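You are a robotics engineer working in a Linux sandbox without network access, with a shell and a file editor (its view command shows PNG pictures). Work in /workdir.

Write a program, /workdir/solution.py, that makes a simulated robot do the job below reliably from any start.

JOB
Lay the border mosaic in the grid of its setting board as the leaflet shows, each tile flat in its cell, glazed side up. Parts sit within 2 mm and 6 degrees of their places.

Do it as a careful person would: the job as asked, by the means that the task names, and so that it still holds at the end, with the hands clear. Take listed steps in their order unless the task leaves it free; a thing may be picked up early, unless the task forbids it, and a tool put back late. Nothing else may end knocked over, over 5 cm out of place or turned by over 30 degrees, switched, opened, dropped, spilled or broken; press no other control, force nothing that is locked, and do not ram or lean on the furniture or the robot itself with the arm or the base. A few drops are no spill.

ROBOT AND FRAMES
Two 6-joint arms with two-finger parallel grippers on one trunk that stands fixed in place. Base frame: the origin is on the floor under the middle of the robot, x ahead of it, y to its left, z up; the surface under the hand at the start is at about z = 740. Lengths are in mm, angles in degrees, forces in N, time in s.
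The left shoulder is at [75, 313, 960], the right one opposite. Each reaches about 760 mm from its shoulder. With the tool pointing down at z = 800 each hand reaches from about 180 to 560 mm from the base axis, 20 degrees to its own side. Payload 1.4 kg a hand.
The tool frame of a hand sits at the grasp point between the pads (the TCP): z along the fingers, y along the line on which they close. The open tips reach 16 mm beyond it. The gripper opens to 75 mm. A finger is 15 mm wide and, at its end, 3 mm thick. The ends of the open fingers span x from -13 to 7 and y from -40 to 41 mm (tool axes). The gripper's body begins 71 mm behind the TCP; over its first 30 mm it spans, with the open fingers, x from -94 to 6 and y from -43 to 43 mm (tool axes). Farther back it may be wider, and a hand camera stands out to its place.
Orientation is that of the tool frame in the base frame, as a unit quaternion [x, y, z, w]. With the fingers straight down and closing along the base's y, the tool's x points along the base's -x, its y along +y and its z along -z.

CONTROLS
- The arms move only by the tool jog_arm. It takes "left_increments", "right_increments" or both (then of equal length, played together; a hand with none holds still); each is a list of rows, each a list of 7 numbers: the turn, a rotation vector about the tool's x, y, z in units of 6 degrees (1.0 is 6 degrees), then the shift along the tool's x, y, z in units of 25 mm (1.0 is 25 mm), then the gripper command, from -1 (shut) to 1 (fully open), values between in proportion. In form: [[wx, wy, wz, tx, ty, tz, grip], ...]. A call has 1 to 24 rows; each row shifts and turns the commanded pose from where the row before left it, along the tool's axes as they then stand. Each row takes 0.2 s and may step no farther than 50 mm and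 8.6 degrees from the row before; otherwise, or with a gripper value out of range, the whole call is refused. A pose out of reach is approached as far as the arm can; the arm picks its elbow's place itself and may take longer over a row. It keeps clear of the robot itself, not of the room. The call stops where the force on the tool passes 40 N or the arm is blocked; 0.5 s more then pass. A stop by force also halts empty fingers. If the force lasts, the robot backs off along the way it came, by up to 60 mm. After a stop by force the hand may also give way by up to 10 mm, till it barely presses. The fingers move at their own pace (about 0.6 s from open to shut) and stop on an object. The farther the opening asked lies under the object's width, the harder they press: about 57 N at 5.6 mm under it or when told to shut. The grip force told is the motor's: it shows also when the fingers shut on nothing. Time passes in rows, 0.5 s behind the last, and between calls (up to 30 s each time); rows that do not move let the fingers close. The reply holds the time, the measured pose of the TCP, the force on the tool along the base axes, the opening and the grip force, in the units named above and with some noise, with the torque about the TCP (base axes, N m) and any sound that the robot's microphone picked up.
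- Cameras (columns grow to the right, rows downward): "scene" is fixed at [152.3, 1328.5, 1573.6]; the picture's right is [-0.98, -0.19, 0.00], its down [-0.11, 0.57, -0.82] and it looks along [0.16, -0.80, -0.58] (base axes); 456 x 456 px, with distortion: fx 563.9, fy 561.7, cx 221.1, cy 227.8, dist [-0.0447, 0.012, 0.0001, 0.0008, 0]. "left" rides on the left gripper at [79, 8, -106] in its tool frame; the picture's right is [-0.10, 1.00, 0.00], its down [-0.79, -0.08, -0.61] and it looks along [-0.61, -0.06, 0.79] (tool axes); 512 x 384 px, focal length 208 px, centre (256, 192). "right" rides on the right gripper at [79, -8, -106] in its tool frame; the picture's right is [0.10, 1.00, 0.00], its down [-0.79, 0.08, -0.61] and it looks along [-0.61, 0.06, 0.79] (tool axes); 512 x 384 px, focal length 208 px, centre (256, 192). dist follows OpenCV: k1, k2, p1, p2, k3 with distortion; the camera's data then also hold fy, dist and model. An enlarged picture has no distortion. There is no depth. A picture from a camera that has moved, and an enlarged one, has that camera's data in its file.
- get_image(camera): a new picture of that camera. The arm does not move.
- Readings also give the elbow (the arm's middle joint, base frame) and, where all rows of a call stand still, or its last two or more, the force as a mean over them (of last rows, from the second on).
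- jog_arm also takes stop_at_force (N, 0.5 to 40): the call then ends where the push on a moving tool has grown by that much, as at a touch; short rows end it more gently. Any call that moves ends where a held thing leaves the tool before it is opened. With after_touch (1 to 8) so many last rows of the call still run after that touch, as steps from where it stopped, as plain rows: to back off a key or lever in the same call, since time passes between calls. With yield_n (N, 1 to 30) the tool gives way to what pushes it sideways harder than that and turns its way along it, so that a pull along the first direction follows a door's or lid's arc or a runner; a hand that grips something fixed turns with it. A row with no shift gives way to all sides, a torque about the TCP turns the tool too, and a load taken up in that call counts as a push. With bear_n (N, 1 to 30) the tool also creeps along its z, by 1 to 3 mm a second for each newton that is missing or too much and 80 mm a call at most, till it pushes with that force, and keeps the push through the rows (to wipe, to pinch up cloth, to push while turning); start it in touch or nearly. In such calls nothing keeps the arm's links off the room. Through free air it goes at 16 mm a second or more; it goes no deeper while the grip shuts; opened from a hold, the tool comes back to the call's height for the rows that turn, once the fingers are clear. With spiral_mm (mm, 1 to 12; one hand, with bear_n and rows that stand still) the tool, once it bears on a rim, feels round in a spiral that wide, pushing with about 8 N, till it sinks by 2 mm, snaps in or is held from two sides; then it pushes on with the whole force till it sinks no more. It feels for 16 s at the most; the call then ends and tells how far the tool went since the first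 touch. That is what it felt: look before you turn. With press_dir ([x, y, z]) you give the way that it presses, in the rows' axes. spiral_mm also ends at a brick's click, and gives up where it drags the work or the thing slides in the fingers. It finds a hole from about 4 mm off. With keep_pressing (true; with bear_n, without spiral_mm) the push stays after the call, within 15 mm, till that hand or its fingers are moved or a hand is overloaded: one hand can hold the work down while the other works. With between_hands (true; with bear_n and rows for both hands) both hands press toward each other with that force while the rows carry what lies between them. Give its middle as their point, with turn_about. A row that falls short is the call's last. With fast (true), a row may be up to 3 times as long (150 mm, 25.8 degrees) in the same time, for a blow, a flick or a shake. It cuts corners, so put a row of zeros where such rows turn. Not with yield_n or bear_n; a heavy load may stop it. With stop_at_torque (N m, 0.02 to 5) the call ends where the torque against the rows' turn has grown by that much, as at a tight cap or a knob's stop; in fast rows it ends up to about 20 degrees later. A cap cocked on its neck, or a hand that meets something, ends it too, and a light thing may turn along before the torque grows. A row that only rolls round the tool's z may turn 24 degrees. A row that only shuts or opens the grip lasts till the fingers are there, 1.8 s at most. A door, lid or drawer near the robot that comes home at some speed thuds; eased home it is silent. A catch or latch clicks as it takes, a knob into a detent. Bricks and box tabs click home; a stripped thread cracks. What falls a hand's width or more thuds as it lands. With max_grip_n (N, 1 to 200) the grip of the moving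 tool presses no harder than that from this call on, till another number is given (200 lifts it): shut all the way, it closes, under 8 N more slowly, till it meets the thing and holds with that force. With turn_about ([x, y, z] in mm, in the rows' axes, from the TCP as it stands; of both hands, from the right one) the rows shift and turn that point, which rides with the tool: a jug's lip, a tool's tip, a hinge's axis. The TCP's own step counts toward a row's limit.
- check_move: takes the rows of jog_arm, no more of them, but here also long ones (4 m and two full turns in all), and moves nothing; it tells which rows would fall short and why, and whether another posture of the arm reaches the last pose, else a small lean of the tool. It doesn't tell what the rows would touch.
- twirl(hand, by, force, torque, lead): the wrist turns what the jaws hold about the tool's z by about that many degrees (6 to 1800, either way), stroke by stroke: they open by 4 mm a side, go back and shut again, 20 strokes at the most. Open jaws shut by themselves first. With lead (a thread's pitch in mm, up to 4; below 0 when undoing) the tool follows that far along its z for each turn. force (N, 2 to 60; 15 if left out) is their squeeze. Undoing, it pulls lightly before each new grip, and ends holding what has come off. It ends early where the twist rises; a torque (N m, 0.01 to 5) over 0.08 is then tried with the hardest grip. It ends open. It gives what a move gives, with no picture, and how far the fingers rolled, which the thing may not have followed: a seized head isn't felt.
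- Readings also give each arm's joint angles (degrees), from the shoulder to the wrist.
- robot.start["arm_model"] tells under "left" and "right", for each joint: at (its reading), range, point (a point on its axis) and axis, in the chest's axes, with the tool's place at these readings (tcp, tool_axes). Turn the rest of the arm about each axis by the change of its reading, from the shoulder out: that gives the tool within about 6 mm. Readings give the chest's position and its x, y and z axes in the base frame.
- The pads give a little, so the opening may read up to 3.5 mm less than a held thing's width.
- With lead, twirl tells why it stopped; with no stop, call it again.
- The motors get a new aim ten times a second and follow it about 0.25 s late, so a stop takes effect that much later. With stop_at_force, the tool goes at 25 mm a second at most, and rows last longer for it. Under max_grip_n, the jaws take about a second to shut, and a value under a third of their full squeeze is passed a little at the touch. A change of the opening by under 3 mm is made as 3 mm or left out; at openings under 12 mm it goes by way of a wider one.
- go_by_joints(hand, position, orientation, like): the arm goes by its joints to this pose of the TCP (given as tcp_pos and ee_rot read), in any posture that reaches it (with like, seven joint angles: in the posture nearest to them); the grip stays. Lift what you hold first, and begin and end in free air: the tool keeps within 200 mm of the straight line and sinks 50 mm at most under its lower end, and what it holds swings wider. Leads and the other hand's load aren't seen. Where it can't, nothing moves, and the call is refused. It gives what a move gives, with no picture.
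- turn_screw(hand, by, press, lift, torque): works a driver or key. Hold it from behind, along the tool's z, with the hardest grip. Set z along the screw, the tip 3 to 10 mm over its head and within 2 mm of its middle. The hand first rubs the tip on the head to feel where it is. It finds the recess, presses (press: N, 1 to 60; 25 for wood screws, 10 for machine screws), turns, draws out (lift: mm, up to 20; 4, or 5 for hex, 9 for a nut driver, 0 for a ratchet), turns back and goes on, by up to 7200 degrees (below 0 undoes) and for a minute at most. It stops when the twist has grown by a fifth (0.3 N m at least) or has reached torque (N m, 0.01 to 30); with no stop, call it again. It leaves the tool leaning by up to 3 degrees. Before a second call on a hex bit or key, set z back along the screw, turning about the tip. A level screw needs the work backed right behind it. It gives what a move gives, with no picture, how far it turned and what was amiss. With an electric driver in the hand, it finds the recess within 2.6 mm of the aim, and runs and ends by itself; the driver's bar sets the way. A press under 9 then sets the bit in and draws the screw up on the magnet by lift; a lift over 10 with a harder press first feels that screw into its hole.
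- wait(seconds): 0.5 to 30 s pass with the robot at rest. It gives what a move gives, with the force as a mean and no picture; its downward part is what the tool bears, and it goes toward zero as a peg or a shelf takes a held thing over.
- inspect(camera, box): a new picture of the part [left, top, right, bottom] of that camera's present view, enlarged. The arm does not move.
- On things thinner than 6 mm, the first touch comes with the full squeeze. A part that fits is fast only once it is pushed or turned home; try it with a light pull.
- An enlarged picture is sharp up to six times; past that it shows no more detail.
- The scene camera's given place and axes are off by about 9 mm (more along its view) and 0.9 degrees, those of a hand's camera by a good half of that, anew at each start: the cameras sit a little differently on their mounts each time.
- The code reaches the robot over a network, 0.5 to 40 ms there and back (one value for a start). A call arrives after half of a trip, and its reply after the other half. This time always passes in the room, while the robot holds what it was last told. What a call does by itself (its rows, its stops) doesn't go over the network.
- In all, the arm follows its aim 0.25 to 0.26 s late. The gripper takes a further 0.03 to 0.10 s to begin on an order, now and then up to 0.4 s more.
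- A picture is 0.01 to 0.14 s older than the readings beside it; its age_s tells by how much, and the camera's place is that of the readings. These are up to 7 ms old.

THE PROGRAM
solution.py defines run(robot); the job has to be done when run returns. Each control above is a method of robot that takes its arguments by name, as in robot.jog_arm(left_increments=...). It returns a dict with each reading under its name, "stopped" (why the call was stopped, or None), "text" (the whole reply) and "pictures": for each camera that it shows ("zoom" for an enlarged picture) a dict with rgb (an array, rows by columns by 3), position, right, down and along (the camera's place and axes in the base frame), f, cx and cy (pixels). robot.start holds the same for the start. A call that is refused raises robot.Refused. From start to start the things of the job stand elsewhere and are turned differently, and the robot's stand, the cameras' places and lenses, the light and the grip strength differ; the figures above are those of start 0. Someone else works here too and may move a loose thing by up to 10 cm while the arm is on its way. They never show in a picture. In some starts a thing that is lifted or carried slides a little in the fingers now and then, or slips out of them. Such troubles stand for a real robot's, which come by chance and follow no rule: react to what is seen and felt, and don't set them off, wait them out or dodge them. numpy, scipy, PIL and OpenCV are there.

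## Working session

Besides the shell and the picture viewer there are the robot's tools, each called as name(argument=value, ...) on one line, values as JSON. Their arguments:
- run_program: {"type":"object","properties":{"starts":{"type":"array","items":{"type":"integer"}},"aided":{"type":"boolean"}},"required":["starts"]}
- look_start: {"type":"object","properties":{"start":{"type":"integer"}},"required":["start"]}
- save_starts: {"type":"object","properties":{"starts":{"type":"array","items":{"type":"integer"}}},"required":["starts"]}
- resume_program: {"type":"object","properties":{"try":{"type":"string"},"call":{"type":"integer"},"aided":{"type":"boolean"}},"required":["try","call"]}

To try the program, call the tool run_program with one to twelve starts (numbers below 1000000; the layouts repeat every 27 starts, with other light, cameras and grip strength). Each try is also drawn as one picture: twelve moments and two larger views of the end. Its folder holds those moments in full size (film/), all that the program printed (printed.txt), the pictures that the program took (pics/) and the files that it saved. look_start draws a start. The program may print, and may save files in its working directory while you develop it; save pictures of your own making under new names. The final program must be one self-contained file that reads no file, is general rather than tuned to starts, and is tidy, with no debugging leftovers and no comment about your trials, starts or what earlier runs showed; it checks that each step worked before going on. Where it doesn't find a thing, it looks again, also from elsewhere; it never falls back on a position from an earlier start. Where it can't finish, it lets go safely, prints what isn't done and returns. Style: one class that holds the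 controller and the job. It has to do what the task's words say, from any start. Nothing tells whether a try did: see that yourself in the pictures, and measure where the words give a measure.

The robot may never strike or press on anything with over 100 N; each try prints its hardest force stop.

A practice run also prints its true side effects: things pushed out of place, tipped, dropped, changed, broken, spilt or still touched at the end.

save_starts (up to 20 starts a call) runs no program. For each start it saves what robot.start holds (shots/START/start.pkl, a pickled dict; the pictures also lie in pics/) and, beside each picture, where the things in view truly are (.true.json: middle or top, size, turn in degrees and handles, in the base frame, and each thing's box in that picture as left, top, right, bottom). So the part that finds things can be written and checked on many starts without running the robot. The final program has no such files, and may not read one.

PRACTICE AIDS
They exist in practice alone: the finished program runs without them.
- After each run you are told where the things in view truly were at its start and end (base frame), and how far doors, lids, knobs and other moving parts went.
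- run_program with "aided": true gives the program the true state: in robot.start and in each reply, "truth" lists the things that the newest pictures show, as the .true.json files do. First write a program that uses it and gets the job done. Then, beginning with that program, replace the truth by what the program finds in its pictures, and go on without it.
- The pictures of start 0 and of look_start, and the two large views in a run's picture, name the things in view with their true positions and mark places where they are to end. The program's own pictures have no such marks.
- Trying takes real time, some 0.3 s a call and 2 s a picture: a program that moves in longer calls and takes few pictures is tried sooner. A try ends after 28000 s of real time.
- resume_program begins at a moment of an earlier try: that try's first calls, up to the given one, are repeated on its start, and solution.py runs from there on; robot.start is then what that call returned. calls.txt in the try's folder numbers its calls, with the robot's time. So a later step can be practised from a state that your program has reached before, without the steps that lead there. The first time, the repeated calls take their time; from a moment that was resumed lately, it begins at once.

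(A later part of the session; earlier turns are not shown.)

View /workdir/pics/z.png

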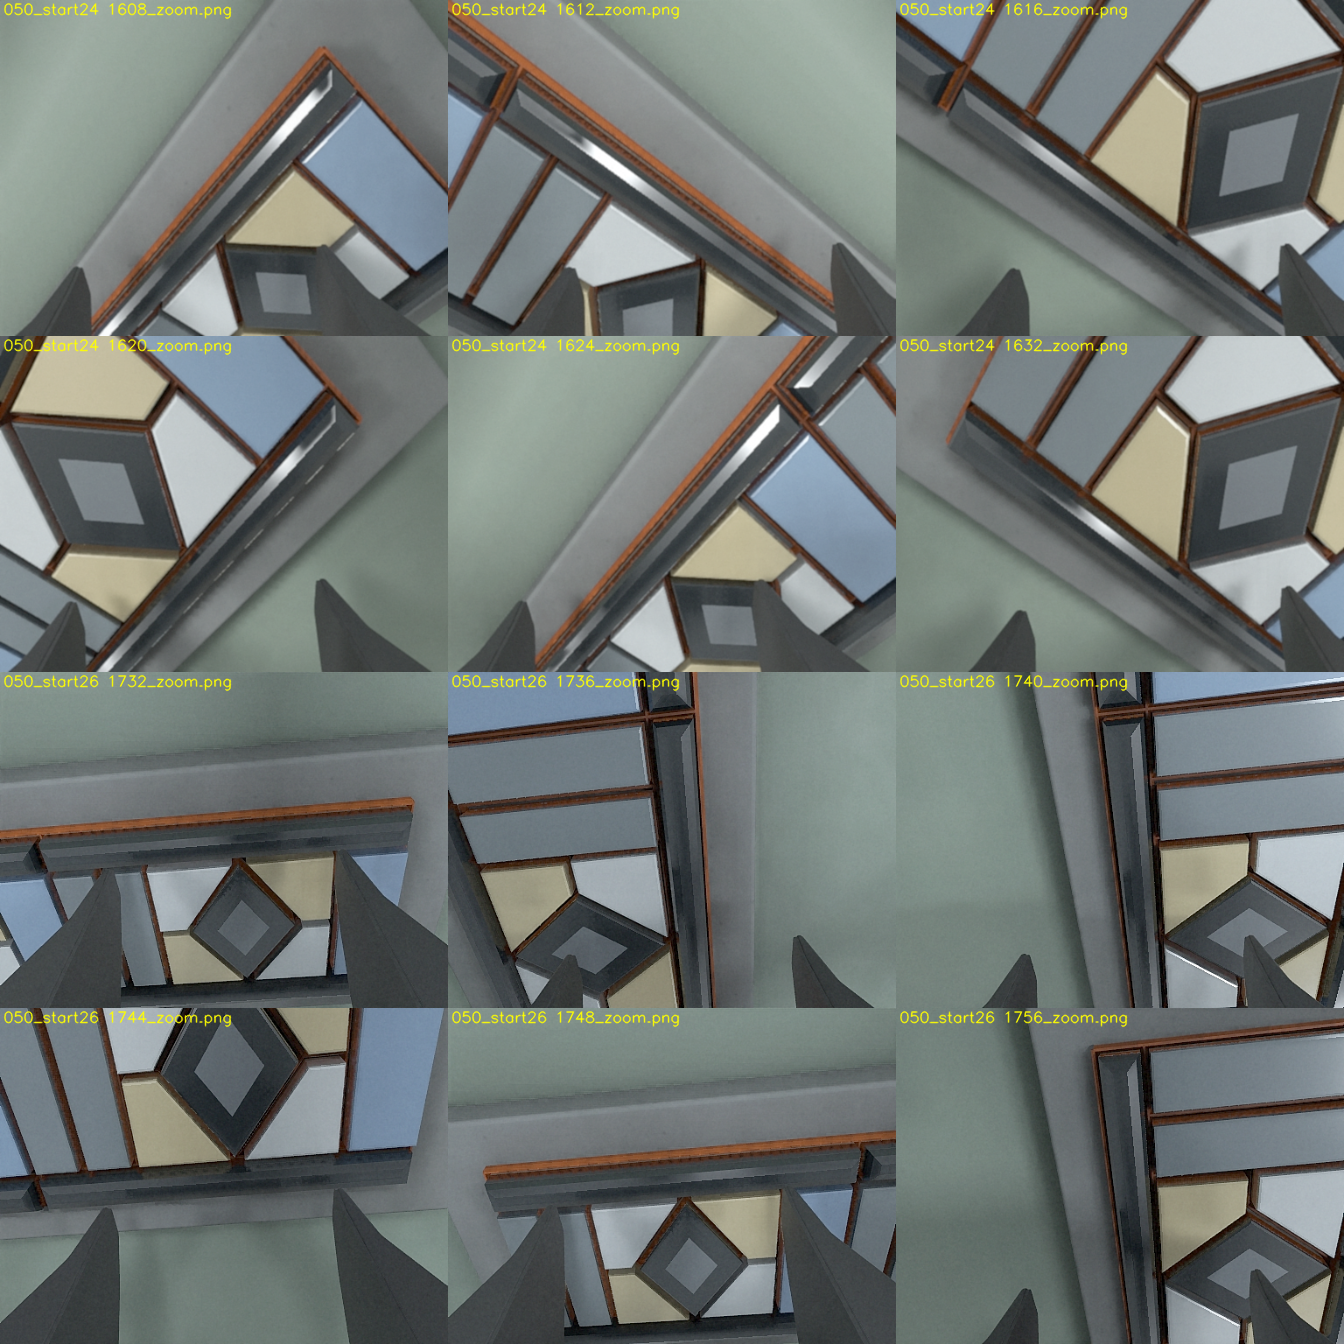

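```bash
cd /workdir && cmp solution.py /tmp/final_v15.py && python3 - <<'EOF'
import ast, builtins, re, solution
s=open('solution.py').read(); t=ast.parse(s)
bound={n.id for n in ast.walk(t) if isinstance(n,ast.Name) and not isinstance(n.ctx,ast.Load)}|{a.arg for a in ast.walk(t) if isinstance(a,ast.arg)}|{n.name for n in ast.walk(t) if isinstance(n,(ast.FunctionDef,ast.ClassDef,ast.ExceptHandler))}|set(dir(builtins))|set(vars(solution))
print('undefined:',{n.id for n in ast.walk(t) if isinstance(n,ast.Name)}-bound)
attrs={n.attr for n in ast.walk(t) if isinstance(n,ast.Attribute) and isinstance(n.value,ast.Name) and n.value.id=='self'}
sets={n.attr for n in ast.walk(t) if isinstance(n,ast.Attribute) and isinstance(n.ctx,ast.Store)}
print('missing attributes:',attrs-sets-set(dir(solution.MosaicSetter)))
print('unused:',[n.name for n in ast.walk(t) if isinstance(n,ast.FunctionDef) and len(re.findall(r'\b'+n.name+r'\b',s))<2 and n.name!='__init__'])
print('long:',[i+1 for i,l in enumerate(s.split('\n')) if len(l)>120],'leftovers:',re.findall(r'debug|\bopen\(|pickle|truth|SPY|\bnote\(|[^.]\blog\(',s))
EOF
diff /tmp/final_v14.py solution.py | cut -c1-130
```

```text
undefined: set()
missing attributes: set()
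unused: []
long: [] leftovers: [' log(', ' log(', ' log(', ' log(']
183c183
<     return [Record(kind=kind, pose=shift(x, y) @ turn("z", angle) @ shift(*kind.middle), tile=None,
---
>     return [Record(kind=kind, pose=shift(x, y) @ turn("z", angle) @ shift(*kind.middle), tile=None, board=None,
1355,1359c1355,1367
<     def identify(self, view, kind, near):
<         """Which way up a tile lies near a point, and its exact pose."""
<         masks, fits = self.surfaces(view), []
<         for shape in kind.shapes:
<             match = self.match_stray(view, masks, shape, near, 18)
---
>     def beside_board(self, point):
>         return -15 < outside(rectangle(*BOARD), self.board, point) < 35
> 
>     def identify(self, whole, kind, near):
>         """Which way up a tile lies near a point, and its exact pose; the board may hide part of it."""
>         masks, fits = self.surfaces(whole), []
>         guesses = [(whole, self.match_stray(whole, masks, shape, near, 18)) for shape in kind.shapes]
>         if self.beside_board(near):
>             rest = Record(**{**vars(whole), "blocked": whole.blocked | self.board_pixels(whole, 2, 0)})
>             low = backproject(whole, whole.eye, project(whole, apply(inv(whole.eye), near)), self.table_z)[0]
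>             guesses += [(rest, self.match_near(rest, masks, shape, low, 30)) for shape in kind.shapes]
>         for view, match in guesses:
>             shape = match.kind
1361c1369,1370
<             for flip, prior in product(flips, (match.pose, self.resting(shape, match.pose))):
---
>             priors = (match.pose, self.resting(shape, match.pose)) if view is whole else (match.pose,)
>             for flip, prior in product(flips, priors):
1366c1375,1377
<                 afloat = abs(fit.pose[2, 3] - self.resting(shape, fit.pose)[2, 3])
---
>                 sunk = -outside(rectangle(*BOARD), self.board, apply(fit.pose, shape.rim)).min()
>                 floor = self.table_z if view is not whole and sunk < 4 else self.resting(shape, fit.pose)[2, 3]
>                 afloat = abs(fit.pose[2, 3] - floor)
1369c1380
<                               - max(afloat - 6, 0) / 20 - max(0.6 - share_in_view(view, tile), 0))
---
>                               - max(afloat - 6, 0) / 20 - max(0.6 - share_in_view(whole, tile), 0))
1372a1384,1391
>     def facing_at(self, arm, point, aside):
>         """Which way a hand should face to look at a point: away from the arm's foot, or along the board's edge."""
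>         bearing = heading(point - arm.base) + aside
>         if not self.beside_board(point):
>             return bearing
>         x, y = abs(apply(inv(self.board), point)[:2]) - np.array(BOARD) / 2
>         return bearing + (heading(self.board[:, int(x > y + 50)]) - bearing + 90) % 180 - 90
> 
1389c1408
<             if match.score < 0.38 or not self.look_from(arm, top, heading(top - arm.base) + 0.4 * x, 35):
---
>             if match.score < 0.38 or not self.look_from(arm, top, self.facing_at(arm, top, 0.4 * x), 35):
1739a1759,1794
>     def cell_round(self, tile):
>         """The cell in which a pencil lies on its side, too low beside its neighbours for the usual grasps."""
>         for cell in self.cells:
>             if cell.tile is None and cell.kind is PENCIL and tile.kind is PENCIL.shapes[1]:
>                 off = inv(self.board @ cell.pose) @ tile.pose
>                 if (abs(off[:3, 3]) < [15, 4, 4.5]).all() and abs(off[1, 0]) < 0.1:
>                     return cell
>         return None
> 
>     def pinch_out(self, tile, cell):
>         """Takes a pencil out of its cell to the table; the hand tilts outwards, so one fingertip enters the joint."""
>         arm = self.layer = self.layer_for(cell)
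>         outwards, board = np.sign(cell.pose[1, 3]), self.board if cell.board is None else cell.board
>         middle = level(board @ cell.pose, self.board[2, 3] - SETTLING) @ shift(0, outwards / 2, 8)
>         tools = (middle @ turn("x", -22 * outwards) @ hand_pose([0, 0, 0], yaw, lean)
>                  for lean, yaw in product((0, 15, -15, 30, -30), (0, 180)))
>         tool = next((tool for tool in tools if self.reaches(arm, tool) and self.clear_of_trunk(arm, tool)), None)
>         grasp = max(GRASPS[tile.kind.name], key=lambda grasp: 3 * grasp.height - grasp.cost)
>         place = next((place for place in self.free_places(tile, [arm]) if self.can_pick(arm, place, grasp, tile)), None)
>         if tool is None or place is None:
>             return self.drag(tile)
>         self.failed_picks.append(tile.pose[:3, 3])
>         self.turn_to(arm)
>         arm.opening = 23
>         self.travel(arm, shift(z=14) @ tool)
>         self.settle(arm, shift(z=5) @ tool)
>         self.settle(arm, tool)
>         self.set_opening(arm, 0, max_grip_n=GRIP_FORCE)
>         self.lift(arm)
>         self.forget(tile)
>         if arm.width < 8:
>             cell.tile = cell.pose
>             raise Trouble("the pencil on its side didn't come out of its cell")
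>         arm.load = Record(kind=tile.kind, grasp=grasp, origin=place)
>         self.put_down(arm, place)
> 
1996a2052,2054
>         cell = self.cell_round(tile)
>         if cell:
>             return self.pinch_out(tile, cell)
```

```bash
cd /workdir && grep -n -E '[^.]\blog\(' solution.py | cut -c1-160; grep -n -E '\blog\b' solution.py | cut -c1-160
```

```text
522:# For each surface, against the table round it: log(G/R), log(G/B), and the range of log(G).
526:# The usual log(G) of the upper faces by which the light on the board is gauged.
522:# For each surface, against the table round it: log(G/R), log(G/B), and the range of log(G).
526:# The usual log(G) of the upper faces by which the light on the board is gauged.
531:    red, green, blue = np.log(cv2.GaussianBlur(rgb, (0, 0), blur) + 4).transpose(2, 0, 1)
```

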